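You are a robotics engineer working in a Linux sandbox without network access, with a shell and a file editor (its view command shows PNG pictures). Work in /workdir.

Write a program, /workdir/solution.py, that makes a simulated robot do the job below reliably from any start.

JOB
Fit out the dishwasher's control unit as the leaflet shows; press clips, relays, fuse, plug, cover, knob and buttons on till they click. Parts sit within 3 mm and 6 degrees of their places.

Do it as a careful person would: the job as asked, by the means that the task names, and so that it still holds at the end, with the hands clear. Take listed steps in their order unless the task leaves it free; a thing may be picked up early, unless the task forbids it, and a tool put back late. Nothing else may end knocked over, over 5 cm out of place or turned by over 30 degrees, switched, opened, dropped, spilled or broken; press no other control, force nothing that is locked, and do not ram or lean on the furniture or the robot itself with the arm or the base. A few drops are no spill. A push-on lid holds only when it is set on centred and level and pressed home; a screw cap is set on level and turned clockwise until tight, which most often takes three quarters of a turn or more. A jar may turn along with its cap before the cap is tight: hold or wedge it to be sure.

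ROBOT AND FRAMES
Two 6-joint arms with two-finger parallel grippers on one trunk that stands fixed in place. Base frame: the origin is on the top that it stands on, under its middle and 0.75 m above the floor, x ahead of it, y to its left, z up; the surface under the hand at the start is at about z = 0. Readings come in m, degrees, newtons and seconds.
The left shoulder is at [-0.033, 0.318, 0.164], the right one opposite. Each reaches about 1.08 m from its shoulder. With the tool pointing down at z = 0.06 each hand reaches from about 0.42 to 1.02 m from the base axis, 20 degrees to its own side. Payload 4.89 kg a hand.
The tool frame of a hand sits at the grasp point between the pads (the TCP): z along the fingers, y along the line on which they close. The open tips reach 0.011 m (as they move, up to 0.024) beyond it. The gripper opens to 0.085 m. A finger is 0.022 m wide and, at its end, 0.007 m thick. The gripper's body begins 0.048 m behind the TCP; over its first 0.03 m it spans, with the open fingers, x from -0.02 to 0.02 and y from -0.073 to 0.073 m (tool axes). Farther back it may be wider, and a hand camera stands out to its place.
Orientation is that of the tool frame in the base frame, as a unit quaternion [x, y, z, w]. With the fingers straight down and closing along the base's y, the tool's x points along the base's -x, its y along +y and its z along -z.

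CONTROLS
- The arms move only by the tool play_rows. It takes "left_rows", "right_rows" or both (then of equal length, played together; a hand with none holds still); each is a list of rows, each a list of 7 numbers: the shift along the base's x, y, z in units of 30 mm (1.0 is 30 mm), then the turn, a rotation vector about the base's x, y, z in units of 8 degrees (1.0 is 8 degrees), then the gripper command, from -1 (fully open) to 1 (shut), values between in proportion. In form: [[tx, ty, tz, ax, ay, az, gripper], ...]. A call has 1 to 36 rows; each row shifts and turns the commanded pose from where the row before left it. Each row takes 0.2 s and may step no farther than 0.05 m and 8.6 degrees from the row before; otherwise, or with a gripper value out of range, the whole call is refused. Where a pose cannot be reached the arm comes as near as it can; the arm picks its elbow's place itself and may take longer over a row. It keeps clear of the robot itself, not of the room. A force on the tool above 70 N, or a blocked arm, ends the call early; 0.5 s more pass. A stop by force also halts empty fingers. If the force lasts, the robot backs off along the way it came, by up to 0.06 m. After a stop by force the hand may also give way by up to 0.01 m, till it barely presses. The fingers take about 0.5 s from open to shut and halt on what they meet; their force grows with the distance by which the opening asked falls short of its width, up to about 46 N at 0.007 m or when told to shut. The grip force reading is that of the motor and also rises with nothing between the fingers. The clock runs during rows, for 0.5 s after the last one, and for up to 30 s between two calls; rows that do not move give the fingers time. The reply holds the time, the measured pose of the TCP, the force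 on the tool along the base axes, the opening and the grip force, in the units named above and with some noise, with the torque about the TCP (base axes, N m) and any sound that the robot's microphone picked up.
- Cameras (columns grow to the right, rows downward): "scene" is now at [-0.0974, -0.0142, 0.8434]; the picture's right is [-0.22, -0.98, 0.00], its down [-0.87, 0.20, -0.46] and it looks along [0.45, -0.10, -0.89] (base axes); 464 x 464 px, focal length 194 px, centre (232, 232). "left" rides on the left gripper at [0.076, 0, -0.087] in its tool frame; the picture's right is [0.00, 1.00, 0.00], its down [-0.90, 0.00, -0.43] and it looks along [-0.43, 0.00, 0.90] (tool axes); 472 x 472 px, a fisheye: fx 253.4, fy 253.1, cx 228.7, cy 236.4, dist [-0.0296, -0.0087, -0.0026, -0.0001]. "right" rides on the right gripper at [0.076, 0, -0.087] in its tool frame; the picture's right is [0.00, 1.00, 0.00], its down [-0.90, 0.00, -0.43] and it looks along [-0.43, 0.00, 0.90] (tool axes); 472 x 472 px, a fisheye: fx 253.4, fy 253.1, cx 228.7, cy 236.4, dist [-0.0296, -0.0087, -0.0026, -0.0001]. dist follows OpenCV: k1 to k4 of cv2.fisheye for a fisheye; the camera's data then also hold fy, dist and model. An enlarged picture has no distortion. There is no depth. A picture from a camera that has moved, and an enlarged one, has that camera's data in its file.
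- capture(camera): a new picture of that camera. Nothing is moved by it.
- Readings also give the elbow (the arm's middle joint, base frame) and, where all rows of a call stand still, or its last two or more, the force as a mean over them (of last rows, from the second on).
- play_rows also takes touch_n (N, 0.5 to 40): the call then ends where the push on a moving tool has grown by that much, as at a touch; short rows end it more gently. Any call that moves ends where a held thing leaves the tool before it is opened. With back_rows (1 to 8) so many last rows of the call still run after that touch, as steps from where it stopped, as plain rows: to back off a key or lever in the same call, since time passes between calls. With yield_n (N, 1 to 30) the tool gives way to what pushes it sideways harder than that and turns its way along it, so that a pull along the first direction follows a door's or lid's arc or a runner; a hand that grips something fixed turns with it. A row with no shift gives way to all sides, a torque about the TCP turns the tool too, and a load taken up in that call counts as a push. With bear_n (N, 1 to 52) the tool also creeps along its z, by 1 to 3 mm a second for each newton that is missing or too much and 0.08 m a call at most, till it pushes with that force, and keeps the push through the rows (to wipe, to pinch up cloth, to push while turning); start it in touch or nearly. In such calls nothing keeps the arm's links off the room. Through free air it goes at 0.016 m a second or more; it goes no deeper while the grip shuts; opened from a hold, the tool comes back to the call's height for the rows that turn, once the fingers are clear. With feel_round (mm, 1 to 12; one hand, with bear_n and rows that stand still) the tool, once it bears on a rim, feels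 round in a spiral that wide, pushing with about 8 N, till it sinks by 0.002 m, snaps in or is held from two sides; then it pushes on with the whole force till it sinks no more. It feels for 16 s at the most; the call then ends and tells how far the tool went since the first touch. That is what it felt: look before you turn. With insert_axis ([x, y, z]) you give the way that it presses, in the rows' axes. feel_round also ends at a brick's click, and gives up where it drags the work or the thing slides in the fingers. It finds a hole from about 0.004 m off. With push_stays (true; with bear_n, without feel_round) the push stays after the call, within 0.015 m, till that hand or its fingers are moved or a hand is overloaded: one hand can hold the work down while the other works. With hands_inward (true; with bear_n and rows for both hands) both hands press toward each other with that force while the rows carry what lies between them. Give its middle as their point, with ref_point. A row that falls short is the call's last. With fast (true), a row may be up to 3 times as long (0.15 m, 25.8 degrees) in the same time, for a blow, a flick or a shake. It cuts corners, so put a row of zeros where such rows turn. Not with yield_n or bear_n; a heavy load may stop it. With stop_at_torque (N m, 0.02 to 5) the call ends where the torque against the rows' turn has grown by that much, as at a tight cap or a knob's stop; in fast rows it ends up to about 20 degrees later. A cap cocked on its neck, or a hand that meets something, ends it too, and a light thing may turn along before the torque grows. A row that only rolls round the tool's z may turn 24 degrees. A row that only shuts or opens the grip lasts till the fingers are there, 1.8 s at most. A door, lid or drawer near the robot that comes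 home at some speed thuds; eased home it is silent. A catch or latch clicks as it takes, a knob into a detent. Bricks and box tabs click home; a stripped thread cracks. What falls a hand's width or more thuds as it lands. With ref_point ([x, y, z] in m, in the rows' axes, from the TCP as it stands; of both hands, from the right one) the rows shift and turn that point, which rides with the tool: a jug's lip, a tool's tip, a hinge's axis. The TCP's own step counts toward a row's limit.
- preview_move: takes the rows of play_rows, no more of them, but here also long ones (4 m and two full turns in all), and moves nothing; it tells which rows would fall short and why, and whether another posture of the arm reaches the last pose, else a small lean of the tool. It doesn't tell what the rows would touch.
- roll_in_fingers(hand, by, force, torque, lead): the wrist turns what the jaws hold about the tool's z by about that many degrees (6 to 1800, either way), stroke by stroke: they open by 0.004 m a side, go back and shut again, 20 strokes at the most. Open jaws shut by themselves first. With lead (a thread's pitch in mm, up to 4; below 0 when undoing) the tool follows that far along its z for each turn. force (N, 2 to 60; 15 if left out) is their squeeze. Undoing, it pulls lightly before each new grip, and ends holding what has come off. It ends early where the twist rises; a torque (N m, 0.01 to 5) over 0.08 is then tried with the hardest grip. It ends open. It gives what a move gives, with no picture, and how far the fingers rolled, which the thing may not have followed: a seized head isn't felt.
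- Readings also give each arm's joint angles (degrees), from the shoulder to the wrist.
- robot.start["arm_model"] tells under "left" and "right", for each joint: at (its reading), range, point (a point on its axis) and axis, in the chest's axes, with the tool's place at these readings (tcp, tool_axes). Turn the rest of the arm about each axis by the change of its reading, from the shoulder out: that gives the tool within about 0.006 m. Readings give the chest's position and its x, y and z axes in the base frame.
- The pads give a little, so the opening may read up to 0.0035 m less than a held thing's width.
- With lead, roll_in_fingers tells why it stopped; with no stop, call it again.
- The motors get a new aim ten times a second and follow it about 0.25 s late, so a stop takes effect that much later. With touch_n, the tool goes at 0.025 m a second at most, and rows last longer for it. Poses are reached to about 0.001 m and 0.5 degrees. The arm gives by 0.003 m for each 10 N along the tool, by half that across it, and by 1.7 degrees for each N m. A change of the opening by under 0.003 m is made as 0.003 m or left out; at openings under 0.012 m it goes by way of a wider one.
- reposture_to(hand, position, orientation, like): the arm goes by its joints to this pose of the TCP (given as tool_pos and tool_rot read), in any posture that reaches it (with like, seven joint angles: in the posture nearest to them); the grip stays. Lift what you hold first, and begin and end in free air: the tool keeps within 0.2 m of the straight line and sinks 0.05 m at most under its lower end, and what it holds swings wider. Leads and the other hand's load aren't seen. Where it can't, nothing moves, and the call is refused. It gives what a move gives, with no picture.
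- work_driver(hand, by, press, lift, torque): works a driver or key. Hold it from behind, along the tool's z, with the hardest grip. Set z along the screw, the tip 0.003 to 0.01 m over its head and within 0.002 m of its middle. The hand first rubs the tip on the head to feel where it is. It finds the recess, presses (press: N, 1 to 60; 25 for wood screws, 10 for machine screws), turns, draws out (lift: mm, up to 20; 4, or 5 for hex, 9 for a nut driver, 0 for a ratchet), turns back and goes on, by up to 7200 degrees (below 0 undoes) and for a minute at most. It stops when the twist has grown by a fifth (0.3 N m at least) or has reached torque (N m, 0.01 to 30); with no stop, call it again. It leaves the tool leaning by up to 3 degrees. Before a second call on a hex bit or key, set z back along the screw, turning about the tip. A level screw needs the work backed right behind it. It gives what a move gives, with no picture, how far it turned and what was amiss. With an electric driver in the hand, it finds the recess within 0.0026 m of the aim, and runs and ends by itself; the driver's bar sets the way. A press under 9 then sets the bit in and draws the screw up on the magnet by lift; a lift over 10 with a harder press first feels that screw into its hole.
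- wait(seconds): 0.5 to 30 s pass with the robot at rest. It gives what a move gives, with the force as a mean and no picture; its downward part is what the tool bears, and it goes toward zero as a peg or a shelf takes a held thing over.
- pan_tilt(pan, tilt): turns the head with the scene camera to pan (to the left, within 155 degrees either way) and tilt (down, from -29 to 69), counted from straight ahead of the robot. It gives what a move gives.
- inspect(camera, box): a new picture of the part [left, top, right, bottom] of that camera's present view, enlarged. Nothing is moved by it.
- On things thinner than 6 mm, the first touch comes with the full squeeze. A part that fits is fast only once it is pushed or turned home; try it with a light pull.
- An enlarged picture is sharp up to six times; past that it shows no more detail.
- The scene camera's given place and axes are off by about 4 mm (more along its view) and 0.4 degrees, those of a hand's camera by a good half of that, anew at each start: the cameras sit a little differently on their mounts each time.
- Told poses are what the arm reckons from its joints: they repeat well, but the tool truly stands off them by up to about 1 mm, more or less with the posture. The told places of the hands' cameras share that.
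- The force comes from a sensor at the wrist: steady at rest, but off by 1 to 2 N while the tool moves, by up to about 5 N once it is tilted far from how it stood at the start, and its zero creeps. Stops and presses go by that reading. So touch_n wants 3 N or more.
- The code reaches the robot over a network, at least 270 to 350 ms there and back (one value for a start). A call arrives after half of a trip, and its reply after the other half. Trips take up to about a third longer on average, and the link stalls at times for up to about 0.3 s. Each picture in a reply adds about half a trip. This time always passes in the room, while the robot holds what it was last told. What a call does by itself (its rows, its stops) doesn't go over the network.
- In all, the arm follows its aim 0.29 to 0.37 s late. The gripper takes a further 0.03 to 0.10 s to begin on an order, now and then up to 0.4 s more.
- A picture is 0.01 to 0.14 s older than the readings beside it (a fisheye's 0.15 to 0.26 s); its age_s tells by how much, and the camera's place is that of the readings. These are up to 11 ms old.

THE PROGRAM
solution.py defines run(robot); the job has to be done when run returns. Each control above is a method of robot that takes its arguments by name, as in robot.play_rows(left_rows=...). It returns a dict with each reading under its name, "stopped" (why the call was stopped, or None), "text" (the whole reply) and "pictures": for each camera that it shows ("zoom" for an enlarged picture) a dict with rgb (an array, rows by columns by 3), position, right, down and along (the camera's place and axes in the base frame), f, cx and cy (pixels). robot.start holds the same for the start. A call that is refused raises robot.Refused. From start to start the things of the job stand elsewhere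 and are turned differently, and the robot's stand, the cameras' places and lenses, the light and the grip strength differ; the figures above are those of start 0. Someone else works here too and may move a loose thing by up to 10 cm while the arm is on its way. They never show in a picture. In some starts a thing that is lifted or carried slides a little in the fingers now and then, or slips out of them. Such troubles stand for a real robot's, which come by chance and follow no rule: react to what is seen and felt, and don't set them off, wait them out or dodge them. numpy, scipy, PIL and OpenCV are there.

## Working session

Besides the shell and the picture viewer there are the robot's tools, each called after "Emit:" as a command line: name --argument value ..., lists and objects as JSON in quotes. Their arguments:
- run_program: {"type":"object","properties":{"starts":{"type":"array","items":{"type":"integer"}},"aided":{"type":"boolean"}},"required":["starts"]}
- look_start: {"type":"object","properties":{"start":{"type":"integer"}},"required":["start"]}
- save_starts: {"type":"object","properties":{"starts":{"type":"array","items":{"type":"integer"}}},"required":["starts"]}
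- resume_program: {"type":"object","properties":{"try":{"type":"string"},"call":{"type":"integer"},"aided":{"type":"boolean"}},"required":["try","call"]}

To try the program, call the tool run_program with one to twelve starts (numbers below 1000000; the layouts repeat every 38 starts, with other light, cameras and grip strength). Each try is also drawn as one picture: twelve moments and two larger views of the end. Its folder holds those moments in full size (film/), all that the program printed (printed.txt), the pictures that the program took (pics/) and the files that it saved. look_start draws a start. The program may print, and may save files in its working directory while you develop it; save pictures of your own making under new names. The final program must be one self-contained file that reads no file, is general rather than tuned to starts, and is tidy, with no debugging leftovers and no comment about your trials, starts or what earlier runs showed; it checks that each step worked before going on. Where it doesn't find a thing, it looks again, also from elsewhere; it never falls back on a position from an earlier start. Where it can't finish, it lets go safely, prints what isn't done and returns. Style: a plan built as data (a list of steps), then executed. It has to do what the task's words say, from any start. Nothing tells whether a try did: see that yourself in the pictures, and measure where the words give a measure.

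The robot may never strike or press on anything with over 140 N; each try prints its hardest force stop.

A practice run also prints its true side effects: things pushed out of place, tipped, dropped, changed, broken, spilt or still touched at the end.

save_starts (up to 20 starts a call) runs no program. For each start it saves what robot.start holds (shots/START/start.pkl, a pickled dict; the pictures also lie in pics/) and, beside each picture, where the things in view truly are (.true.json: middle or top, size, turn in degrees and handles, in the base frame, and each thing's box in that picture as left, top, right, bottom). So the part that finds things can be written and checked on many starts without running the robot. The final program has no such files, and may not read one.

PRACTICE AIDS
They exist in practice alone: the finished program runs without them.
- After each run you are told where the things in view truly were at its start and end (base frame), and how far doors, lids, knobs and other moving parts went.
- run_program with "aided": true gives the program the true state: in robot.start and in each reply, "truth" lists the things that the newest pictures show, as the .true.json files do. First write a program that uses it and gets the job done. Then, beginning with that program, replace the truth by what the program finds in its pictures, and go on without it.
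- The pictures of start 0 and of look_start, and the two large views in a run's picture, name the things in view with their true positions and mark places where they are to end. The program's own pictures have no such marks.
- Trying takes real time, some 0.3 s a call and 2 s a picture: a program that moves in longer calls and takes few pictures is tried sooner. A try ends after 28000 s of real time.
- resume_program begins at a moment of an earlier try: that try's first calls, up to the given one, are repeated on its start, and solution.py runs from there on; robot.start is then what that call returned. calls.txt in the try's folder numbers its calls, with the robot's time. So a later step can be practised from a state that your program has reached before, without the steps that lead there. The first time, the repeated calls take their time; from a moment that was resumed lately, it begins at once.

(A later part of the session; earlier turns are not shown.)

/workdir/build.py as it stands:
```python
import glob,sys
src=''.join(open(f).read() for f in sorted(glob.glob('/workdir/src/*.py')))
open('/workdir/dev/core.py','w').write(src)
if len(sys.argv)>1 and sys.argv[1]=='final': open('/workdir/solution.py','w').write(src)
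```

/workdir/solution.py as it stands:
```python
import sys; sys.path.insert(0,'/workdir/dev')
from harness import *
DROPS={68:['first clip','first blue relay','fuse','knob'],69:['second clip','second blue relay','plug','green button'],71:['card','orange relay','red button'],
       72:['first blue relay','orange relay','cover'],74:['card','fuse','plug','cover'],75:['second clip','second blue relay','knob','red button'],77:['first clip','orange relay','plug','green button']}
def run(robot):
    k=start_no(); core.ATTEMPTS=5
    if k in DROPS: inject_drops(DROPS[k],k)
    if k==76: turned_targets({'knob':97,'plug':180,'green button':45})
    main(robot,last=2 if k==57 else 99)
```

```bash
cd /workdir && python build.py final && cat src/b_solids.py src/c_shapes.py
```

```text
# ------------------------------------------------------------------ solids

ANY = (-999, 999)
COLOURS = {  # ranges of hue, saturation and brightness, where the table's grey is 1
    'black': (ANY, (-1, 0.45), (-1, 0.75)),
    'grey': (ANY, (-1, 0.24), (0.6, 99)),
    'white': (ANY, (-1, 0.24), (1.3, 99)),
    'red': ((-14, 11), (0.38, 9), (0.3, 99)),
    'orange': ((12, 26.5), (0.45, 9), (0.5, 99)),
    'wood': ((22, 41), (0.25, 9), (0.5, 99)),
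    'yellow': ((41, 66), (0.28, 9), (0.5, 99)),
    'green': ((112, 155), (0.25, 9), (0.2, 99)),
    'blue': ((198, 242), (0.28, 9), (0.25, 99)),
    'purple': ((252, 295), (0.28, 9), (0.25, 99)),
}


def rect(width, depth, x=0.0, y=0.0):
    """A rectangle's corners, counter-clockwise."""
    return np.array([[-1, -1], [1, -1], [1, 1], [-1, 1]]) * [width / 2, depth / 2] + [x, y]


def circle(diameter, x=0.0, y=0.0):
    angles = np.linspace(0, 2 * np.pi, 32 if diameter > 10.5 else 16, endpoint=False)
    return np.c_[np.cos(angles), np.sin(angles)] * diameter / 2 + [x, y]


def at_height(outline, z):
    return np.c_[outline, np.full(len(outline), z)] * MM


class Solid:
    """A convex body between a lower and an upper outline.

    A solid of no height is a mark on a face: a hole or a print. A plain solid
    hides things and can be bumped into, but its edges are not looked for.
    """

    def __init__(self, outline, bottom, top, colour=None, upper=None, plain=False, facing=1, rounding=0.0):
        self.lower = at_height(outline, bottom)
        self.upper = at_height(outline if upper is None else upper, top)
        self.colour, self.plain, self.facing, self.rounding = colour, plain, facing, rounding * MM
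        self.flat = bottom == top

    def side_normals(self):
        return unit(np.cross(np.roll(self.lower, -1, 0) - self.lower, self.upper - self.lower))

    def planes(self):
        """Rows (normal, offset) of the faces; a point is inside where normal . point < offset."""
        sides = self.side_normals()
        planes = np.c_[sides, (sides * self.lower).sum(1)][::max(1, len(sides) // 16)]
        return np.vstack([planes, [0, 0, 1, self.upper[0, 2]], [0, 0, -1, -self.lower[0, 2]]])

    def edges(self):
        """Tuples (start, end, the normals of both faces, whether it shows only as an outline)."""
        up = np.array([0.0, 0.0, 1.0])
        ends = zip(self.lower, np.roll(self.lower, -1, 0), self.upper, np.roll(self.upper, -1, 0))
        if self.flat:
            return [(a, b, up * self.facing, up * self.facing, False) for a, b, _, _ in ends]
        sides, found = self.side_normals(), []
        for i, (a, b, c, d) in enumerate(ends):
            found += [(a, b, sides[i], -up, False), (c, d, sides[i], up, False),
                      (a, c, sides[i], sides[i - 1], len(sides) > 4)]
        return found

    def patches(self, spacing):
        """Rows (point, normal, area) that cover the surface evenly."""
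        rows = []
        caps = [(self.upper, self.facing)] if self.flat else [(self.upper, 1), (self.lower, -1)]
        for outline, side in caps:
            low, size = outline.min(0), np.ptp(outline, axis=0)
            counts = np.ceil(size[:2] / spacing).astype(int)
            for u, v in itertools.product(*[(np.arange(n) + 0.5) / n for n in counts]):
                if len(outline) == 4 or np.hypot(u - 0.5, v - 0.5) < 0.5:
                    rows.append([*(low + size * [u, v, 0]), 0, 0, side, np.prod(size[:2] / counts)])
        if self.flat:
            return rows
        normals = self.side_normals()
        lengths = np.linalg.norm(np.roll(self.lower, -1, 0) - self.lower, axis=1)
        height = self.upper[0, 2] - self.lower[0, 2]
        across, upward = max(8, int(lengths.sum() / spacing)), int(np.ceil(height / spacing))
        way = np.interp((np.arange(across) + 0.5) / across * lengths.sum(),
                        np.r_[0, np.cumsum(lengths)], np.arange(len(lengths) + 1))
        for place, v in itertools.product(way, (np.arange(upward) + 0.5) / upward):
            i, ring = int(place), self.lower * (1 - v) + self.upper * v
            point = ring[i] + (ring[(i + 1) % len(ring)] - ring[i]) * (place - i)
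            rows.append([*point, *normals[i], lengths.sum() * height / across / upward])
        return rows


class Hull:
    """Convex solids as planes, to tell what they hide and how near they are."""

    def __init__(self, planes):
        self.planes = planes

    @classmethod
    def of(cls, solids):
        return cls([solid.planes() for solid in solids if not solid.flat])

    @classmethod
    def joined(cls, hulls):
        return cls([planes for hull in hulls for planes in hull.planes])

    def placed(self, frame):
        back = inv(frame)
        return Hull([np.c_[p[:, :3] @ back[:3, :3], p[:, 3] - p[:, :3] @ back[:3, 3]] for p in self.planes])

    def _stacked(self):
        return np.vstack(self.planes), np.cumsum([0] + [len(p) for p in self.planes[:-1]])

    def distance(self, points):
        """How far each point is outside the solids, at least; negative inside."""
        if not self.planes:
            return np.ones(len(points))
        planes, starts = self._stacked
        return np.maximum.reduceat(planes[:, :3] @ points.T - planes[:, 3:], starts).min(0)

    def heights(self, points):
        """The height of the highest solid over each point (x, y), or else 0."""
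        heights = np.zeros(len(points))
        for planes in self.planes:
            upward = np.where(np.abs(planes[:, 2]) < 1e-9, 1e-9, planes[:, 2])
            levels = (planes[:, 3] - points[:, :2] @ planes[:, :2].T) / upward
            top, bottom = levels[:, upward > 0].min(1), levels[:, upward < 0].max(1)
            heights = np.maximum(heights, np.where(top > bottom, top, 0))
        return heights

    def hides(self, points, eye, skin=0.15 * MM):
        """Whether the line from each point to the eye passes through a solid."""
        if not self.planes or not len(points):
            return np.zeros(len(points), bool)
        planes, starts = self._stacked
        out = planes[:, :3] @ points.T - planes[:, 3:] + skin
        rate = (planes[:, :3] @ eye - planes[:, 3] + skin)[:, None] - out
        crossing = -out / np.where(np.abs(rate) < 1e-12, 1e-12, rate)
        enter = np.maximum.reduceat(np.where(rate < 0, crossing, 0), starts)
        leave = np.minimum.reduceat(np.where(rate < 0, 1, crossing), starts)
        return ((np.maximum(enter, 0) < leave) & (leave < 1)).any(0)


class Shape:
    """A rigid thing made of solids, with sample points on its edges and faces.

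    Its clarity is the share of its edges that have enough contrast to be seen.
    """
    is_round, tumbles = False, False

    def __init__(self, solids, spacing, clarity=1.0):
        self.solids, self.clarity, spacing = solids, clarity, spacing * MM
        self.hull = Hull.of(solids)
        self.corners = np.vstack([np.vstack([s.lower, s.upper]) for s in solids])
        self.middle, self.extent = (self.corners.min(0) + self.corners.max(0)) / 2, np.ptp(self.corners, axis=0)
        self.radius = np.linalg.norm(self.corners - self.middle, axis=1).max()
        rows = []
        for solid in (s for s in solids if not s.plain):
            for start, end, first, second, smooth in solid.edges():
                count = max(int(np.linalg.norm(end - start) / spacing + 0.637), 0 if smooth else 1)
                rows += [[*(start + (end - start) * (k + 0.5) / count), *unit(end - start), *first, *second,
                          smooth, solid.rounding] for k in range(count)]
        self.edges = np.array(rows).reshape(-1, 14)
        faces = np.array([[*row, list(COLOURS).index(s.colour)]
                          for s in solids if s.colour for row in s.patches(spacing * 1.5)]).reshape(-1, 8)
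        self.faces = faces[self.hull.distance(faces[:, :3] + faces[:, 3:6] * 0.3 * MM) > 0]

    def probes(self):
        """Points on all edges, to test for collisions."""
        step = np.clip(self.radius / 40, 2 * MM, 6 * MM)
        points = np.vstack([np.linspace(start, end, int(np.linalg.norm(end - start) / step) + 2)
                            for solid in self.solids if not solid.flat for start, end, *_ in solid.edges()])
        return points[np.unique(np.rint(points / step * 2), axis=0, return_index=True)[1]]

    def distance(self, points, within):
        """The least distance of the points from the shape, if that is within so much."""
        off_box = (np.abs(points - self.middle) - self.extent / 2).max(1)
        near = off_box < within
        return np.maximum(self.hull.distance(points[near]), off_box[near]).min(initial=within) if near.any() else within

    def edges_facing(self, eye):
        """Which edge points an eye in the shape's frame sees, and where they seem to lie."""
        points, ways, first, second, smooth, rounding = np.split(self.edges, [3, 6, 9, 12, 13], axis=1)
        sight = unit(eye - points)
        a, b, along = ((vectors * sight).sum(1, keepdims=True) for vectors in (first, second, ways))
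        seen = (np.where(smooth > 0, a * b < 0, np.maximum(a, b) > 0.12) & (np.abs(along) < 0.93))[:, 0]
        seen[seen] = ~self.hull.hides(points[seen], eye)
        outward = unit(np.where(a * b < 0, first * np.abs(b) + second * np.abs(a), first + second))
        return seen, points + rounding * (outward - first - second)

    def faces_facing(self, eye):
        """Which face points an eye in the shape's frame sees."""
        points, normals = self.faces[:, :3], self.faces[:, 3:6]
        seen = (normals * unit(eye - points)).sum(1) > 0.15
        seen[seen] = ~self.hull.hides((points + normals * 0.3 * MM)[seen], eye)
        return seen

    @functools.cache
    def clues(self, count):
        """About so many edge points, and half as many face points, to search by."""
        edges, faces, above = self.edges, self.faces, np.array([0, 0, 5.0])
        if not self.tumbles:
            edges, faces = edges[self.edges_facing(above)[0]], faces[self.faces_facing(above)]
        shuffle, colours = np.random.default_rng(0).permutation, np.unique(faces[:, 7])
        faces = [shuffle(faces[faces[:, 7] == colour])[:count // 2 // len(colours)] for colour in colours]
        return np.float32(shuffle(edges)[:count]), np.float32(np.vstack(faces))

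    def alike(self, first, second, distance, angle):
        """Whether two poses look the same."""
        cosines = (first[:3, :3] * second[:3, :3]).sum(0)
        across = 1 if self.is_round else abs(cosines[0]) if self.tumbles else cosines[0]
        return (np.linalg.norm(apply(first, self.middle) - apply(second, self.middle)) < distance
                and min(cosines[2], across) > np.cos(np.radians(angle)))


# ------------------------------------------------------------------ shapes

PINS = [(-74, -44), (74, -44), (74, 44)]
SHAFTS = {'knob': (-30, -38), 'green button': (18, -38), 'red button': (52, -38)}
SOCKETS = {  # middle, outside, mouth, colour
    'first blue relay': ((-58, 32), (30, 19), (24.6, 12.6), 'blue'),
    'second blue relay': ((-20, 32), (30, 19), (24.6, 12.6), 'blue'),
    'orange relay': ((22, 32), (30, 23), (20.6, 16.6), 'orange'),
    'fuse': ((-58, -8), (26, 15), (21.6, 9.6), 'yellow'),
    'plug': ((60, 4), (18, 22), (12.6, 16.6), 'purple'),
}
CARD_IN_HOUSING = shift(17 * MM, 0, 15 * MM)
COVER_ON_HOUSING = shift(z=20 * MM)
HOUSING_ON_BOARD = shift(-10 * MM, -42 * MM, 9 * MM)


def peg(middle, bottom, top, colour=None):
    """A pin or a shaft with its tapered tip."""
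    return [Solid(circle(6.4, *middle), bottom, top - 1.5),
            Solid(circle(6.4, *middle), top - 1.5, top, colour, upper=circle(3.4, *middle), plain=True)]


def board_shape():
    slots = [(-249.3, 23, 11), (-184.5, 23, 11), (-119.7, 19, 15), (-58, 20, 8)]
    return Shape([Solid(rect(730, 230), 0, 9, 'wood'), Solid(rect(300, 34, -128, 75.5), 9, 17, 'wood')]
                 + [Solid(rect(width, depth, x, 75.5), 17, 17) for x, width, depth in slots]
                 + [Solid(rect(8, 100, x, -40), 9, 17) for x in (-285, -195)], 8)


def leaflet_shape():
    return Shape([Solid(rect(398, 193), 0, 265, 'grey', upper=rect(398, 40, 0, 76.5))], 10)


def housing_shape():
    solids = [Solid(rect(220, 130), 0, 4, 'black', plain=True),
              Solid(rect(27.5, 47, -86.8), 4, 35, rounding=0.5),
              Solid(rect(30, 25.5, -86.8), 4, 37.7, 'yellow', rounding=1.0)]
    for side in (-1, 1):
        solids += [Solid(rect(220, 6, 0, side * 62), 0, 20), Solid(rect(6, 130, side * 107), 0, 20),
                   Solid(rect(202, 2, 0, side * 60), 20, 26, upper=rect(202, 0.8, 0, side * 59.8)),
                   Solid(rect(2, 112, side * 105), 20, 26, upper=rect(0.8, 112, side * 104.8))]
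    solids += [Solid(circle(11.6, x + 17, y), 4, 15) for x, y in PINS + [(-74, 44), (0, 10)]]
    return Shape(solids + [solid for x, y in PINS for solid in peg((x + 17, y), 15, 28)], 3, clarity=0.62)


def card_shape():
    solids = [Solid(rect(170, 112), 0, 2.6, 'green'), Solid(rect(44, 14, 0, -5), 2.6, 24)]
    for middle, outside, mouth, colour in SOCKETS.values():
        solids += [Solid(rect(*outside, *middle), 2.6, 9.6, colour), Solid(rect(*mouth, *middle), 9.6, 9.6)]
    for middle in SHAFTS.values():
        solids += [Solid(rect(12, 12, *middle), 2.6, 9.6, 'black', rounding=0.6)] + peg(middle, 9.6, 53.6)
    return Shape(solids + [Solid(circle(7, *middle), 2.6, 2.6) for middle in PINS], 3)


def cover_shape():
    return Shape([Solid(rect(220, 130), 0, 38, 'white'), Solid(rect(60, 28, 0, 5), 38, 52.5, 'black', rounding=1.3)]
                 + [Solid(circle(10, x + 17, y), 38, 38) for x, y in SHAFTS.values()]
                 + [Solid(rect(2, 30, x, 37), 38, 38) for x in range(-98, -61, 6)], 3)


class Block(Shape):
    """A relay, the fuse or the plug: a rounded body on a black foot."""
    tumbles = True

    def __init__(self, size, foot, colour):
        width, depth, height = size
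        super().__init__([Solid(rect(width, depth), 6, height, colour, rounding=1.3),
                          Solid(rect(*foot), 1, 6, 'black'),
                          Solid(rect(foot[0] - 2, foot[1] - 2), 0, 1, 'black', upper=rect(*foot)),
                          Solid(rect(width - 6, 4), height, height)], 1.2)
        self.size, self.colour = np.array(size) * MM, colour
        steps = np.linspace(-0.4, 0.4, 7)
        self.core = np.array(list(itertools.product(steps * width, steps * depth, 6 + (steps + 0.5) * (height - 6)))) * MM
        self.end_core = self.core


class Cap(Shape):
    """A clip, a button or the knob: a round body with a bore from below."""
    tumbles, is_round = True, True

    def __init__(self, diameter, height, colour):
        super().__init__([Solid(circle(diameter), 0, height - 1.5, colour),
                          Solid(circle(diameter), height - 1.5, height, colour, upper=circle(diameter - 3)),
                          Solid(circle(9.2), 0, 0, facing=-1), Solid(circle(6.4), 0, 0, 'black', facing=-1)], 1.0)
        self.size, self.colour = np.array([diameter, diameter, height]) * MM, colour
        self.core = np.linspace([0, 0, 0], [0, 0, height - 1.5], 20) * MM
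        self.end_core = at_height(circle(diameter - 4), height / 2)


def tip_reach(opening):
    """How far the finger tips stand beyond the TCP."""
    return -0.03315 + np.sqrt(0.05715 ** 2 - (opening / 2 - 0.0057) ** 2)


@functools.cache
def _hand_shape(opening):
    half, tip, knuckle = opening / 2, tip_reach(opening * MM) / MM, 63 + 0.12 * opening

    def span(width, inner, outer):
        return rect(width, outer - inner, 0, side * (inner + outer) / 2)

    solids = [Solid(rect(40, 2 * knuckle), -85, -48), Solid(rect(76, 90), -300, -85),
              Solid(rect(70, 36, 66), -120, -82), Solid(rect(26, 50, -42), -124, -84)]
    for side in (-1, 1):
        solids += [Solid(span(22, half, half + 7.5), tip - 9, tip),
                   Solid(span(27, half, half + 31), tip - 45, tip - 9, upper=span(22, half, half + 12)),
                   Solid(span(38, 0, knuckle), -60, tip - 45, upper=span(30, half - 3, half + 31))]
    return Shape(solids, 5)


def hand_shape(opening):
    """The gripper with its camera and wrist, in the tool's frame."""
    return _hand_shape(int(round(opening / MM)))
```

```bash
cd /workdir && ls runs | tail -15 && ls runs/028_start72 runs/028_start75 && cat dev/lg.sh dev/tr.sh dev/drop.py && ls dev
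```

```text
027_start59
027_start61
027_start62
027_start63
027_start66
027_start67
028_start57
028_start68
028_start69
028_start71
028_start72
028_start74
028_start75
028_start76
028_start77
runs/028_start72:
calls.txt
film
film.png
pics
printed.txt
s0.pkl
s1.pkl
s2.pkl
s3.pkl
s4.pkl
s5.pkl
s6.pkl
s7.pkl
solution.py
trace.txt
views.pkl

runs/028_start75:
calls.txt
film
film.png
pics
printed.txt
s0.pkl
s1.pkl
s10.pkl
s11.pkl
s12.pkl
s13.pkl
s2.pkl
s3.pkl
s4.pkl
s5.pkl
s6.pkl
s7.pkl
s8.pkl
s9.pkl
solution.py
trace.txt
views.pkl
#!/bin/bash
# lg.sh run from to : notes only, with call numbers
awk -v a=${2:-0} -v b=${3:-99999} '{if($1+0>0)n=$1+0; if($1=="#"&&n>=a&&n<=b){$1=n; print}}' /workdir/runs/$1/trace.txt | cut -c1-${4:-150}
#!/bin/bash
# tr.sh run from to : compact trace
grep -v ' inspect ' /workdir/runs/$1/trace.txt | sed -e 's/stopped in row \([0-9]*\) ([a-z]* hand): the force on the tool changed by as much as was asked.*got/TOUCH r\1/' -e "s/{'stopp.*//" | awk -v a=${2:-0} -v b=${3:-99999} '{if($1+0>0)n=$1+0; if(n>=a&&n<=b)print}' | cut -c1-${4:-230}
"""planning test: a small part lies anywhere; prints a map of failures"""
from dry import *
def rest(F,t,xy,rng):
    sc=F.scene; rs=resting_turns(t.shape,15); rot=rs[rng.integers(len(rs))][:3,:3]
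    if t.shape.is_round and rng.random()<.4: rot=rs[rng.integers(2)][:3,:3]
    g=frames_of(t.shape,rot[None],np.array([[*xy,0.12]]))[0]; obs=sc.obstacles([t],wary=False)
    for _ in range(200):
        r=room_for(t.shape,g,obs)
        if r<.05*MM: break
        g=shift(z=-r)@g
    m=apply(g,t.shape.middle); low=apply(g,t.shape.corners)[:,2].min()
    if low-hull_of(obs).heights(m[None])[0]>2*MM or low>0.064: return None
    return g
def one(i,region):
    rng=np.random.default_rng(i); k=int(rng.integers(38)); F=setup(k); sc=F.scene; msgs=[]; core.print=lambda *a:msgs.append(' '.join(map(str,a))); core.ATTEMPTS=2
    n=int(rng.choice([2,3,4,5,6,7,8,10,11,12]))
    for st in PLAN[:n]:
        t=sc[st.part]
        if st.action=='place': t.local=sc.board.frame@st.seat
        else: t.carrier,t.local=sc[st.base],st.seat
    t=sc[PLAN[n].part]
    while True:
        xy=(sc['housing'].middle[:2]+rng.uniform(-1,1,2)*[.085,.13]) if region=='unit' else (rng.uniform(.1,.6),rng.uniform(-.62,.5))
        g=rest(F,t,xy,rng)
        if g is not None: break
    t.local=g; t0=time.process_time(); m=t.middle; l=lean(g[:3,2]); rel=apply(inv(sc['housing'].frame),m)
    ok=F.carry_out(PLAN[n])
    print(i,'OK' if ok else 'FAIL',k,t.name,(m*1e3).round(),'rel',(rel*1e3).round(),'lean %.0f'%l,len(F.log),'%.0fs'%(time.process_time()-t0),set(msgs) or '',flush=True)
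    return F
if __name__=='__main__':
    for i in eval(sys.argv[1]): one(i,sys.argv[2])
M0.npy
__pycache__
arm0.py
ba0.py
ba1.py
ba2.py
basic.py
cal0_left.npy
cal0_right.npy
calL.npy
calR.npy
chk1.py
colstat.py
core.py
d_card.py
d_housing.py
d_rest.py
d_small.py
dims.py
drop.py
dry.py
dryall.sh
ed.py
fake.py
final_027.py
harness.py
lg.sh
orth.py
scan.py
show.py
stub.py
t_big.py
t_id.py
t_small.py
tr.sh
vis0.py
```

```bash
cd /workdir && grep -n "INJECT\|STEP" runs/028_start69/trace.txt | cut -c1-150; dev/lg.sh 028_start69 | awk '/INJECT drop second blue/{f=1} f' | head -50; cat dev/fake.py dev/t_small.py | head -90
```

```text
75:# STEP housing True saved s1 02:57:06 cpu36
104:# STEP card True saved s2 02:58:10 cpu37
135:# STEP first clip True saved s3 02:59:36 cpu41
153:# TROUBLE INJECT drop second clip [6. 2.]
252:# STEP second clip True saved s4 03:04:44 cpu76
317:# STEP first blue relay True saved s5 03:07:11 cpu83
376:# TROUBLE INJECT drop second blue relay [26. 16.]
555:# STEP second blue relay False saved s6 03:20:06 cpu184
397 TROUBLE INJECT drop second blue relay [26. 16.]
399 TROUBLE second blue relay: the second blue relay slipped out
405 examine second blue relay FAILED [0.33 0.14] err[19.1, 16.1, -19.7] lean0/90 yaw-90/157.0
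433 examine second blue relay 2 [0.81 0.16] err[1.0, -1.6, 1.0] lean90/90 yaw95/157.0
439 examine card 2 0.81 err[0.0, -1.6, -0.2] lean0/0 yaw-90/-90.0
439 move r second blue relay w28 o42 lean 0>0 up90 to [ 403. -305. 23.] 5.3s
445 confirm second blue relay 0.89 err[0.3, -1.1, 1.0] lean90/90 yaw-4/157.0
446 short -0.7
451 grip [0. 0. 0.] [0. 0. 0.] err[-1.0, -0.5, 0.4] lean90/90 yaw-60/53.0
452 short 0.8
463 examine second blue relay 3 [0.8 0.22] err[-0.8, -1.1, 1.1] lean90/90 yaw-117/-175.0
463 move r second blue relay w17 o31 lean 30>60 up0 to [ 391. -298. 9.] 0.2s
469 confirm second blue relay 0.95 err[-1.7, -0.1, 1.1] lean90/90 yaw-103/-175.0
470 short -1.0
475 grip [0. 0. 0.] [0. 0. 0.] err[1.4, -1.3, 1.9] lean0/1 yaw150/-29.0
476 short 1.6
484 examine second blue relay 2 [0.83 0.33] err[0.2, -1.1, -0.0] lean0/0 yaw150/-30.0
484 move r second blue relay w17 o31 lean 0>0 up0 to [284. -70. 28.] 0.0s
489 confirm second blue relay 0.97 err[-1.1, -0.0, -0.0] lean0/0 yaw150/-30.0
490 short 0.4
495 grip [ 0.3 -0.2 3.2] [ 0.2 1.3 -0.6] err[-0.2, -1.1, 1.1] lean2/1 yaw91/-90.0
496 confirm card 0.94 err[0.1, -1.0, -0.2] lean0/0 yaw-90/-90.0
497 short 3.5
506 pressed False grip calls 8 moved [-0.4 -1.2 -2.3] turned [ 0.2 -0.6 0.2]
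512 confirm second blue relay 0.78 err[0.1, -1.6, -2.2] lean1/7 yaw89/-91.0
513 short 3.1
521 pressed False poke calls 8 moved [-1.6 -3.1 -1.2] turned [-0.3 -5.4 0.2]
523 confirm card 0.91 err[0.1, -0.5, -0.2] lean0/0 yaw-90/-90.0
523 confirm second blue relay 0.8 err[-0.8, -2.3, 0.8] lean1/8 yaw90/-90.0
523 move r second blue relay w17 o31 lean 1>0 up0 to [284. -69. 28.] 0.0s
528 confirm second blue relay 0.82 err[-1.1, -3.5, 0.8] lean1/8 yaw90/-90.0
529 short -0.5
534 grip [ 3.8 0.2 -1.9] [-0.7 8.2 0.1] err[-0.5, 0.4, 2.3] lean8/7 yaw90/-90.0
535 TROUBLE second blue relay: the card is not where it was
538 short 3.5
546 examine card FAILED 0.29 err[-17.9, -0.5, -0.2] lean0/0 yaw-90/-89.0
572 examine card 2 0.8 err[-0.4, -1.6, -0.2] lean0/0 yaw-89/-89.0
578 examine second blue relay 2 [0.76 0.17] err[-0.1, -1.3, 1.1] lean0/0 yaw93/-88.0
578 no move second blue relay 0.7s
578 no move second blue relay 21.5s
578 TROUBLE second blue relay: no hand can take the second blue relay
584 examine second blue relay 2 [0.82 0.23] err[-0.3, -1.3, 1.6] lean0/0 yaw93/-88.0
584 no move second blue relay 0.8s
584 no move second blue relay 21.0s
584 TROUBLE second blue relay: no hand can take the second blue relay
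584 STEP second blue relay False saved s6 03:20:06 cpu184
from harness import *
class Fake:
    class Refused(Exception): pass
    def __init__(s,k=0): s.start=pickle.load(open(f'/workdir/shots/{k}/start.pkl','rb')); s.n=0
    def preview_move(s,**k): return {'every row is in reach':1}
Hand.make_way=lambda s:None
from t_big import *
P={'blue r':Block((28,17,28),(22,10),'blue'),'orange':Block((28,21,31),(18,14),'orange'),'fuse':Block((24,13,25),(19,7),'yellow'),'plug':Block((16,20,24),(10,14),'purple'),
'knob':Cap(32,20,'grey'),'green':Cap(18,15,'green'),'red':Cap(18,15,'red'),'clip':Cap(15,14,'white')}
for k in (1,4,7,13,16,22,26,35):
    vs,tr=load(k); big={}; out=[]
    for n,(sh,xs,ys,z,yaws,rise) in S.items():
        F=search(sh,grid(sh,xs,ys,z,yaws,.012),vs,(8,5,3),rise=rise,keep=10)
        f,ag=refine(sh,F[0],vs,(5,4,3,2),stiff=(0,0,0,0,0,0) if rise else (0,0,1,1,1,0)); big[n]=(sh,f)
        t=[t for t in tr if n in t['name']][0]
        out.append('%s %.0f %.1f %.0f %.2f %.2f'%(n[:4],np.linalg.norm(apply(f,sh.middle)-t['centre'])*1000,(heading(f[:3,0])-t['yaw']+180)%360-180,lean(f[:3,2])-t['tilt'],ag,judge(sh,f,vs)))
    print(k,' | '.join(out)); out=[]; t0=time.time()
    hull=Hull.joined([sh.hull.placed(f) for sh,f in big.values()])
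    G=np.array([[x,y,0] for x in np.arange(.08,.6,.004) for y in np.arange(-.6,.45,.004)])
    top=np.zeros(len(G))
    for n in('board',):
        sh,f=big[n]; top[sh.hull.placed(f).distance(G+[0,0,.004])<0]=.009
    G[:,2]=top
    for n,sh in P.items():
        others=[apply(f,np.vstack([s.lower,s.upper])) for b,f in big.values() for s in b.solids if s.colour not in('wood','black','green') or s.colour==sh.colour if not s.flat and (b is not big['board'][0])]
        M=G+[0,0,sh.size.min()/2]; c=np.zeros(len(M))
        for v in vs:
            e=Evidence(v,3,others); l=apply(inv(v.pose),M)
            c=np.maximum(c,e.maps[...,list(COLOURS).index(sh.colour)][e.cells(l[:,0]/l[:,2],l[:,1]/l[:,2])])
        M=M[c>.35]
        rots=[np.eye(4)]+[turn('z',a)@turn('x',90) for a in range(0,360,45)]+([] if sh.is_round else [turn('z',a) for a in (45,90,135)])
        if len(M)>5000: rots=rots[:1]
        F=search(sh,np.vstack([frames_of(sh,r[None,:3,:3],M) for r in rots]),vs,(3,2),others,rise=1,keep=24)
        sc=rate(sh,F,vs,.002,others); ch=[]
        for f,s_ in zip(F,sc):
            m=apply(f,sh.middle)
            if all(np.linalg.norm(m-o[0])>.013 for o in ch): ch.append((m,s_))
        T=[t['centre'] for t in tr if n in t['name']]
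        out.append(n+' '+','.join('%.0f:%.0f'%(s_*100,min(np.linalg.norm((m-t)[:2]) for t in T)*1000) for m,s_ in ch[:len(T)+1]))
    print('   ',' | '.join(out),'%.0fs'%(time.time()-t0))
```

```bash
cd /workdir && dev/tr.sh 028_start69 489 545 200; cat runs/028_start69/printed.txt | tail -20
```

```text
490 t923.0 r n14 {'touch_n': 5.0} p[388.6, -297.5, 47.3] f[0.0, 0.5, 0.0] g30.7  
#   short 0.4
491 t924.8 r n3  p[388.6, -297.5, 47.5] f[-0.1, 0.8, 0.8] g16.8  
492 t926.8 r n5  p[388.7, -297.4, 97.2] f[0.2, 0.3, -1.2] g16.8  
494 t931.5 r n16  p[283.5, -69.6, 115.8] f[0.7, -0.1, -0.6] g16.8  
#   grip [ 0.3 -0.2  3.2] [ 0.2  1.3 -0.6] err[-0.2, -1.1, 1.1] lean2/1 yaw91/-90.0
#   confirm card 0.94 err[0.1, -1.0, -0.2] lean0/0 yaw-90/-90.0
497 t936.3 r n14 {'touch_n': 6.2} p[284.7, -68.7, 72.8] f[0.3, 0.8, -1.5] g16.8 TOUCH r14"}
#   short 3.5
498 t938.4 r n5 {'bear_n': 9, 'yield_n': 2} p[284.6, -68.8, 72.8] f[1.1, 0.8, 6.6] g16.8  
499 t940.3 r n5 {'bear_n': 15, 'yield_n': 2} p[284.9, -68.7, 72.7] f[-0.3, -2.7, 15.8] g16.8  
500 t942.3 r n5 {'bear_n': 22, 'yield_n': 2} p[285.0, -68.9, 72.2] f[-2.3, -2.6, 23.1] g16.8  
501 t944.4 r n5 {'bear_n': 29, 'yield_n': 2} p[284.8, -69.0, 72.1] f[-0.7, -1.8, 30.6] g16.8  
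502 t946.4 r n5 {'bear_n': 36, 'yield_n': 2} p[284.9, -69.1, 72.0] f[-1.6, -2.8, 35.9] g16.8  
503 t948.3 r n5 {'bear_n': 44, 'yield_n': 2} p[284.8, -69.4, 71.8] f[-0.3, -4.8, 43.5] g16.8  
504 t950.3 r n5 {'bear_n': 52, 'yield_n': 2} p[284.9, -70.0, 71.1] f[-0.9, -3.4, 50.3] g16.8  
505 t952.4 r n5 {'bear_n': 52, 'yield_n': 2} p[284.7, -70.4, 70.4] f[1.2, -3.6, 50.9] g16.8  
506 t954.4 r n5 {'bear_n': 2, 'yield_n': 2} p[284.2, -70.0, 70.5] f[2.5, 2.4, 4.2] g16.8  
#   pressed False grip calls 8 moved [-0.4 -1.2 -2.3] turned [ 0.2 -0.6  0.2]
507 t956.7 r n3  p[284.2, -70.1, 70.5] f[-0.2, 0.3, -0.3] g21.6  
508 t958.7 r n5  p[283.2, -70.8, 118.6] f[0.0, 0.4, -0.7] g21.6  
511 t962.0 r n5  p[284.4, -69.7, 129.7] f[0.1, 0.7, -0.1] g0.0  
#   confirm second blue relay 0.78 err[0.1, -1.6, -2.2] lean1/7 yaw89/-91.0
513 t966.2 r n14 {'touch_n': 5.0} p[284.4, -70.1, 83.7] f[0.7, 0.5, 0.5] g0.0 TOUCH r14"}
#   short 3.1
514 t968.1 r n5 {'bear_n': 15, 'yield_n': 2} p[284.2, -70.1, 83.5] f[1.1, -0.2, 12.9] g0.0  
515 t970.2 r n5 {'bear_n': 22, 'yield_n': 2} p[284.3, -70.3, 83.3] f[0.1, -1.9, 21.1] g0.0  
516 t972.2 r n5 {'bear_n': 29, 'yield_n': 2} p[284.4, -70.5, 83.1] f[-2.2, -3.4, 29.4] g0.0  
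517 t974.2 r n5 {'bear_n': 36, 'yield_n': 2} p[284.6, -71.2, 82.5] f[-0.6, -2.2, 33.2] g0.0  
518 t976.2 r n5 {'bear_n': 44, 'yield_n': 2} p[284.6, -71.3, 82.3] f[0.9, -4.5, 44.1] g0.0  
519 t978.1 r n5 {'bear_n': 52, 'yield_n': 2} p[284.5, -71.5, 82.1] f[0.3, -5.8, 49.9] g0.0  
520 t980.2 r n5 {'bear_n': 52, 'yield_n': 2} p[284.5, -71.7, 82.1] f[-1.1, -5.5, 51.7] g0.0  
521 t982.2 r n5 {'bear_n': 2, 'yield_n': 2} p[282.8, -73.2, 82.5] f[-0.2, 1.6, 5.0] g0.0  
#   pressed False poke calls 8 moved [-1.6 -3.1 -1.2] turned [-0.3 -5.4  0.2]
522 t984.1 r n5  p[282.2, -74.3, 130.7] f[0.6, 0.0, -0.8] g0.0  
#   confirm card 0.91 err[0.1, -0.5, -0.2] lean0/0 yaw-90/-90.0
#   confirm second blue relay 0.8 err[-0.8, -2.3, 0.8] lean1/8 yaw90/-90.0
#   move r second blue relay w17 o31 lean 1>0 up0 to [284. -69.  28.] 0.0s
527 t993.6 r n32  p[282.6, -71.3, 120.0] f[0.0, -0.4, 0.0] g30.7  
#   confirm second blue relay 0.82 err[-1.1, -3.5, 0.8] lean1/8 yaw90/-90.0
529 t997.9 r n14 {'touch_n': 5.0} p[282.2, -72.9, 68.2] f[-0.2, 0.0, 0.5] g30.7  
#   short -0.5
530 t999.6 r n3  p[282.6, -72.7, 68.8] f[2.7, 1.3, 0.5] g17.5  
531 t1001.6 r n5  p[282.0, -72.8, 121.1] f[-0.1, -0.2, -1.1] g17.3  
533 t1004.0 r n5  p[284.1, -68.2, 113.4] f[0.4, 0.1, -0.7] g17.3  
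#   grip [ 3.8  0.2 -1.9] [-0.7  8.2  0.1] err[-0.5, 0.4, 2.3] lean8/7 yaw90/-90.0
# TROUBLE second blue relay: the card is not where it was
537 t1007.4 r n5  p[283.4, -72.5, 118.6] f[0.2, 0.7, -0.8] g17.3  
538 t1011.3 r n14 {'touch_n': 5.6} p[282.6, -72.6, 72.3] f[0.4, 0.2, 0.8] g17.3 TOUCH r14"}
#   short 3.5
539 t1013.0 r n3  p[281.6, -72.1, 72.3] f[0.5, 0.4, 0.0] g24.8  
540 t1015.1 r n5  p[281.6, -72.6, 122.2] f[0.2, -0.2, -0.4] g24.8  
542 t1020.5 r n20  p[349.0, -170.2, 221.7] f[-0.1, 0.6, -0.5] g24.8  
545 t1024.1 r n9  p[251.0, -5.9, 221.7] f[-0.4, 0.0, -0.5] g24.8  
# examine card FAILED 0.29 err[-17.9, -0.5, -0.2] lean0/0 yaw-90/-89.0
167 INJECT drop second clip [6. 2.]
169 second clip: the second clip slipped out
224 second clip: the second clip slipped out
308 first blue relay: the first blue relay slipped out
397 INJECT drop second blue relay [26. 16.]
399 second blue relay: the second blue relay slipped out
535 second blue relay: the card is not where it was
578 second blue relay: no hand can take the second blue relay
584 second blue relay: no hand can take the second blue relay
END second blue relay False cpu184 rss 314
```

```bash
cd /workdir && cat dev/show.py; cat dev/dry.py dev/dryall.sh; ls runs/028_start72/pics | tail -4; dev/lg.sh 028_start72 | tail -14;  dev/lg.sh 028_start75 | tail -12
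```

```text
import sys,pickle,json,glob,time; sys.path.insert(0,'/workdir/dev')
from core import *
from PIL import Image
np.set_printoptions(suppress=True,linewidth=200,precision=2)
def rundir(r):
    return glob.glob(f'/workdir/runs/{r}*')[0] if not r.startswith('/') else r
def zooms(r): return sorted(glob.glob(rundir(r)+'/pics/*_zoom.png'),key=lambda f:int(f.split('/')[-1].split('_')[0]))
def load_pic(f):
    d=json.load(open(f[:-4]+'.json')); d['rgb']=np.array(Image.open(f).convert('RGB')); return d
def draw(view,items,scale=1.5):
    im=cv2.resize(np.uint8(view.rgb),None,fx=scale,fy=scale,interpolation=cv2.INTER_CUBIC)
    for shape,frame in items:
        m=match_edges(shape,frame,view,.6*MM)
        if m is None: continue
        px=view.project(apply(frame,m[0])); e=np.abs(((px-m[1])*m[2]).sum(1))/MM
        for p,s,d in zip(px,m[3],e):
            c=(0,255,0) if s>.5 and d<.45 else (255,255,0) if d<.45 and s>0 else (255,0,0)
            cv2.circle(im,tuple(np.int32(((p+.5)*scale-.5)*16)),14,c,-1,cv2.LINE_AA,4)
    return im
def sheet(ims,cols,out='/workdir/v/a.png'):
    h=max(i.shape[0] for i in ims); w=max(i.shape[1] for i in ims)
    M=np.zeros((h*((len(ims)+cols-1)//cols),w*cols,3),np.uint8)
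    for k,i in enumerate(ims): M[k//cols*h:k//cols*h+i.shape[0],k%cols*w:k%cols*w+i.shape[1]]=i
    cv2.imwrite(out,M[...,::-1])
def records(r):
    out=[]; f=open(rundir(r)+'/views.pkl','rb')
    while True:
        try: out.append(pickle.load(f))
        except EOFError: return out
SH=all_shapes()
def views(r,rec,first=None):
    z=zooms(r); out=[]; first=first or 0
    for idx,c,hand,screen,tool in rec['views']:
        cam=Camera(); cam.__dict__.update(c); v=View(load_pic(z[idx+first]),cam,Hull(hand)); v.screen=Hull(screen); v.tool=tool; out.append(v)
    return out
"""dry run of the planning on true layouts, no physics"""
import sys,pickle,time; sys.path.insert(0,'/workdir/dev')
import core
from core import *
np.set_printoptions(suppress=True,linewidth=200,precision=2)
T=pickle.load(open('/workdir/truth.pkl','rb'))
S0=pickle.load(open('/workdir/shots/0/start.pkl','rb'))
class Fake:
    class Refused(Exception): pass
    def __init__(s): s.start=S0
    def preview_move(s,**k): return {'every row is in reach':1}
NAMES={'board':'parts board','leaflet':'leaflet','housing':'housing','card':'circuit card','cover':'cover','first clip':'clip','second clip':'clip','first blue relay':'blue relay','second blue relay':'blue relay','orange relay':'orange','fuse':'fuse','plug':'plug','knob':'knob','green button':'green button','red button':'red button'}
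def frame_of(name,shape,t,board,rng):
    c=np.array(t['centre'],float); yaw=turn('z',t['yaw']); tilt=t.get('tilt',0)
    if name=='board': return shift(c[0],c[1],0)@yaw
    if name=='leaflet': return shift(c[0],c[1],0)@yaw
    if tilt==0: cands=[yaw]
    elif shape.tumbles and not shape.is_round and 60<tilt<120:
        cands=[yaw@turn('y',p)@turn('x',s*tilt) for s in (1,-1) for p in range(-24,25,3)]
    else: cands=[turn('z',a)@turn('x',tilt)@turn('z',-a)@yaw for a in range(0,360,5)]
    fr=frames_of(shape,np.array([f[:3,:3] for f in cands]),np.tile(c,(len(cands),1)))
    def cost(f):
        z=apply(f,shape.corners)[:,2]
        return abs(np.ptp(z)-np.ptp(t['foot_top_z']))*(0 if shape.is_round else .5)+max(0,-room_for(shape,f,board))+rng.random()*1e-4
    return min(fr,key=cost)
def setup(k,seed=0,noise=1.0):
    rng=np.random.default_rng(k+100*seed); F=Fitter(Fake()); sc=F.scene; left=list(T[k]); 
    for name,key in NAMES.items():
        t=next((t for t in left if key in t['name']),None)
        if t is None: t=next(t for t in T[0] if key in t['name'])
        else: left.remove(t)
        sc[name].local=frame_of(name,sc[name].shape,t,[sc.board,sc.table] if name!='board' else None,rng)
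    F.log=[]; F.travel=0
    def examine(t):
        if not t.examined and not t.shape.tumbles: t.seen_at(shift(*rng.normal(size=2)*.3*MM*noise,0)@t.frame)
        if t.shape.is_round: t.seen_at(t.frame@turn('z',heading(sc.board.frame[:3,0]@t.frame[:3,:3])))
        t.examined=True; return True
    F.finder.examine=examine; F.finder.confirm=lambda *a,**k:None; F.finder.follow_load=lambda *a:None; F.finder.survey=lambda *a:None
    for h in F.hands:
        def mk(h):
            def play(poses,**o):
                h.tool=poses[-1]; j=h.chain.solve(h.tool,margin=0)
                if j is not None: h.joints=j
                h.gap=h.opening if h.opening>0 or not h.want else h.want
                if 'bear_n' in o and o['bear_n']>15: h.clicked=True
            h.play=play; h.want=0; h.view=lambda *a,**k:None
            take=h.take; lower=h.lower; let=h.let_go
            def tk(t,g):
                h.want=g.width; F.log.append(f'{h.side[0]}:{t.name.split()[0][:3]}{t.name.split()[-1][:1]}'); take(t,g)
            def lg(o):
                h.want=0; t=h.load; let(o); f=t.frame
                if t.shape.tumbles and apply(f,t.shape.corners)[:,2].min()<0.012:
                    up=face_up(t.shape,f[2,:3]); rot=Rotation.align_vectors([Z],[f[:3,:3]@up])[0].as_matrix()@f[:3,:3]
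                    g=frames_of(t.shape,rot[None],t.middle[None])[0]; t.local=shift(z=apply(f,t.shape.corners)[:,2].min()-apply(g,t.shape.corners)[:,2].min())@g
            def lw(goal,beyond=0,force=5): play([goal]); return 0
            h.take=tk; h.lower=lw; h.let_go=lg
        mk(h)
    return F
def shove(F,t,rng):
    sc=F.scene; others=[o for o in sc.obstacles([t]) if o is not sc.board and o is not sc.table]
    for _ in range(50):
        a=rng.uniform(0,6.3); m=t.middle+rng.uniform(.04,.1)*np.array([np.cos(a),np.sin(a),0]); f=t.frame
        up=face_up(t.shape,f[2,:3]); rot=Rotation.align_vectors([Z],[f[:3,:3]@up])[0].as_matrix()@f[:3,:3]
        if t.shape.tumbles and rng.random()<.3: rs=resting_turns(t.shape,30); rot=rs[rng.integers(len(rs))][:3,:3]
        g=frames_of(t.shape,(turn('z',rng.uniform(-25,25))[:3,:3]@rot)[None],m[None])[0]
        g=shift(z=hull_of([sc.board]).heights(m[None])[0]-apply(g,t.shape.corners)[:,2].min())@g
        if room_for(t.shape,g,others)>3*MM and room_for(t.shape,g,[sc.board])>-.1*MM and m[0]>.13:
            t.local=g; t.examined=False; return
def dry(k,seed=0,verbose=False):
    F=setup(k,seed); msgs=[]; core.print=lambda *a:msgs.append(' '.join(map(str,a))); t=time.process_time(); core.ATTEMPTS=3
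    rng=np.random.default_rng(k+1000*seed)
    for st in PLAN:
        if seed and rng.random()<0.5: shove(F,F.scene[st.part],rng)
        if not F.carry_out(st): break
    else: st=None
    print(k,'OK ' if st is None else 'FAIL',len(F.log),'%.0fs'%(time.process_time()-t),' '.join(F.log[-40:]) if verbose else '',dict(Counter(msgs)) or '',flush=True)
    return F
if __name__=='__main__':
    for k in eval(sys.argv[1]): dry(k,int(sys.argv[2]) if len(sys.argv)>2 else 0,len(sys.argv)>3)
#!/bin/bash
cd /workdir; (timeout 550 python dev/dry.py "range(0,38,2)" $1 > /tmp/dry0.txt 2>&1 &  timeout 550 python dev/dry.py "range(1,38,2)" $1 > /tmp/dry1.txt 2>&1; wait); sort -n /tmp/dry0.txt /tmp/dry1.txt | awk '/OK/&&NF<=4{printf "%s:%s,%s ",$1,$3,$4; next}{print "\n"$0}'
865_zoom.json
865_zoom.png
868_zoom.json
868_zoom.png
631 examine orange relay FAILED [0.22 0.01] err[114.3, 35.1, -31.9] lean81/90 yaw-3/4.0
661 examine orange relay FAILED [0.23 0.03] err[130.1, 14.1, -34.1] lean94/90 yaw-93/4.0
669 examine orange relay FAILED [0.16 0. ] err[275.4, 652.4, -52.9] lean74/90 yaw136/4.0
699 examine orange relay FAILED [0.18 0.01] err[255.0, 651.3, -53.2] lean68/90 yaw124/4.0
705 examine orange relay FAILED [0.15 0. ] err[217.8, 641.8, -60.1] lean102/90 yaw-79/4.0
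705 TROUBLE orange relay: the orange relay is nowhere to be seen
713 examine card 2 0.75 err[-0.0, -0.7, -0.2] lean0/0 yaw-89/-90.0
739 examine orange relay FAILED [0.27 0.01] err[119.2, 20.3, -33.8] lean84/90 yaw90/4.0
767 examine orange relay FAILED [0.2 0.08] err[269.3, 650.9, -50.0] lean72/90 yaw141/4.0
775 examine orange relay FAILED [0.22 0. ] err[130.0, 13.9, -36.5] lean93/90 yaw-90/4.0
803 examine orange relay FAILED [0.14 0.02] err[255.3, 650.2, -52.7] lean67/90 yaw96/4.0
809 examine orange relay FAILED [0.18 0.02] err[220.3, 644.2, -58.1] lean104/90 yaw-64/4.0
809 TROUBLE orange relay: the orange relay is nowhere to be seen
809 STEP orange relay False saved s7 03:28:46 cpu263
770 grip [0. 0. 0.] [0. 0. 0.] err[0.5, -0.4, 0.3] lean0/1 yaw-90/-146.0
772 TROUBLE INJECT drop red button [30. 31.]
774 TROUBLE red button: the red button slipped out
780 examine red button FAILED [0.14 0.01] err[4.1, 27.8, -0.4] lean0/180 yaw-90/131.0
846 TROUBLE red button: the red button is nowhere to be seen
854 examine cover 2 0.88 err[0.3, -0.8, -0.8] lean0/0 yaw-90/-90.0
920 TROUBLE red button: the red button is nowhere to be seen
928 examine cover 2 0.89 err[0.2, -0.6, -0.8] lean0/0 yaw-90/-90.0
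994 TROUBLE red button: the red button is nowhere to be seen
1002 examine cover 2 0.85 err[0.3, -0.7, -0.8] lean0/0 yaw-90/-90.0
1068 TROUBLE red button: the red button is nowhere to be seen
1068 STEP red button False saved s13 03:35:25 cpu214
```

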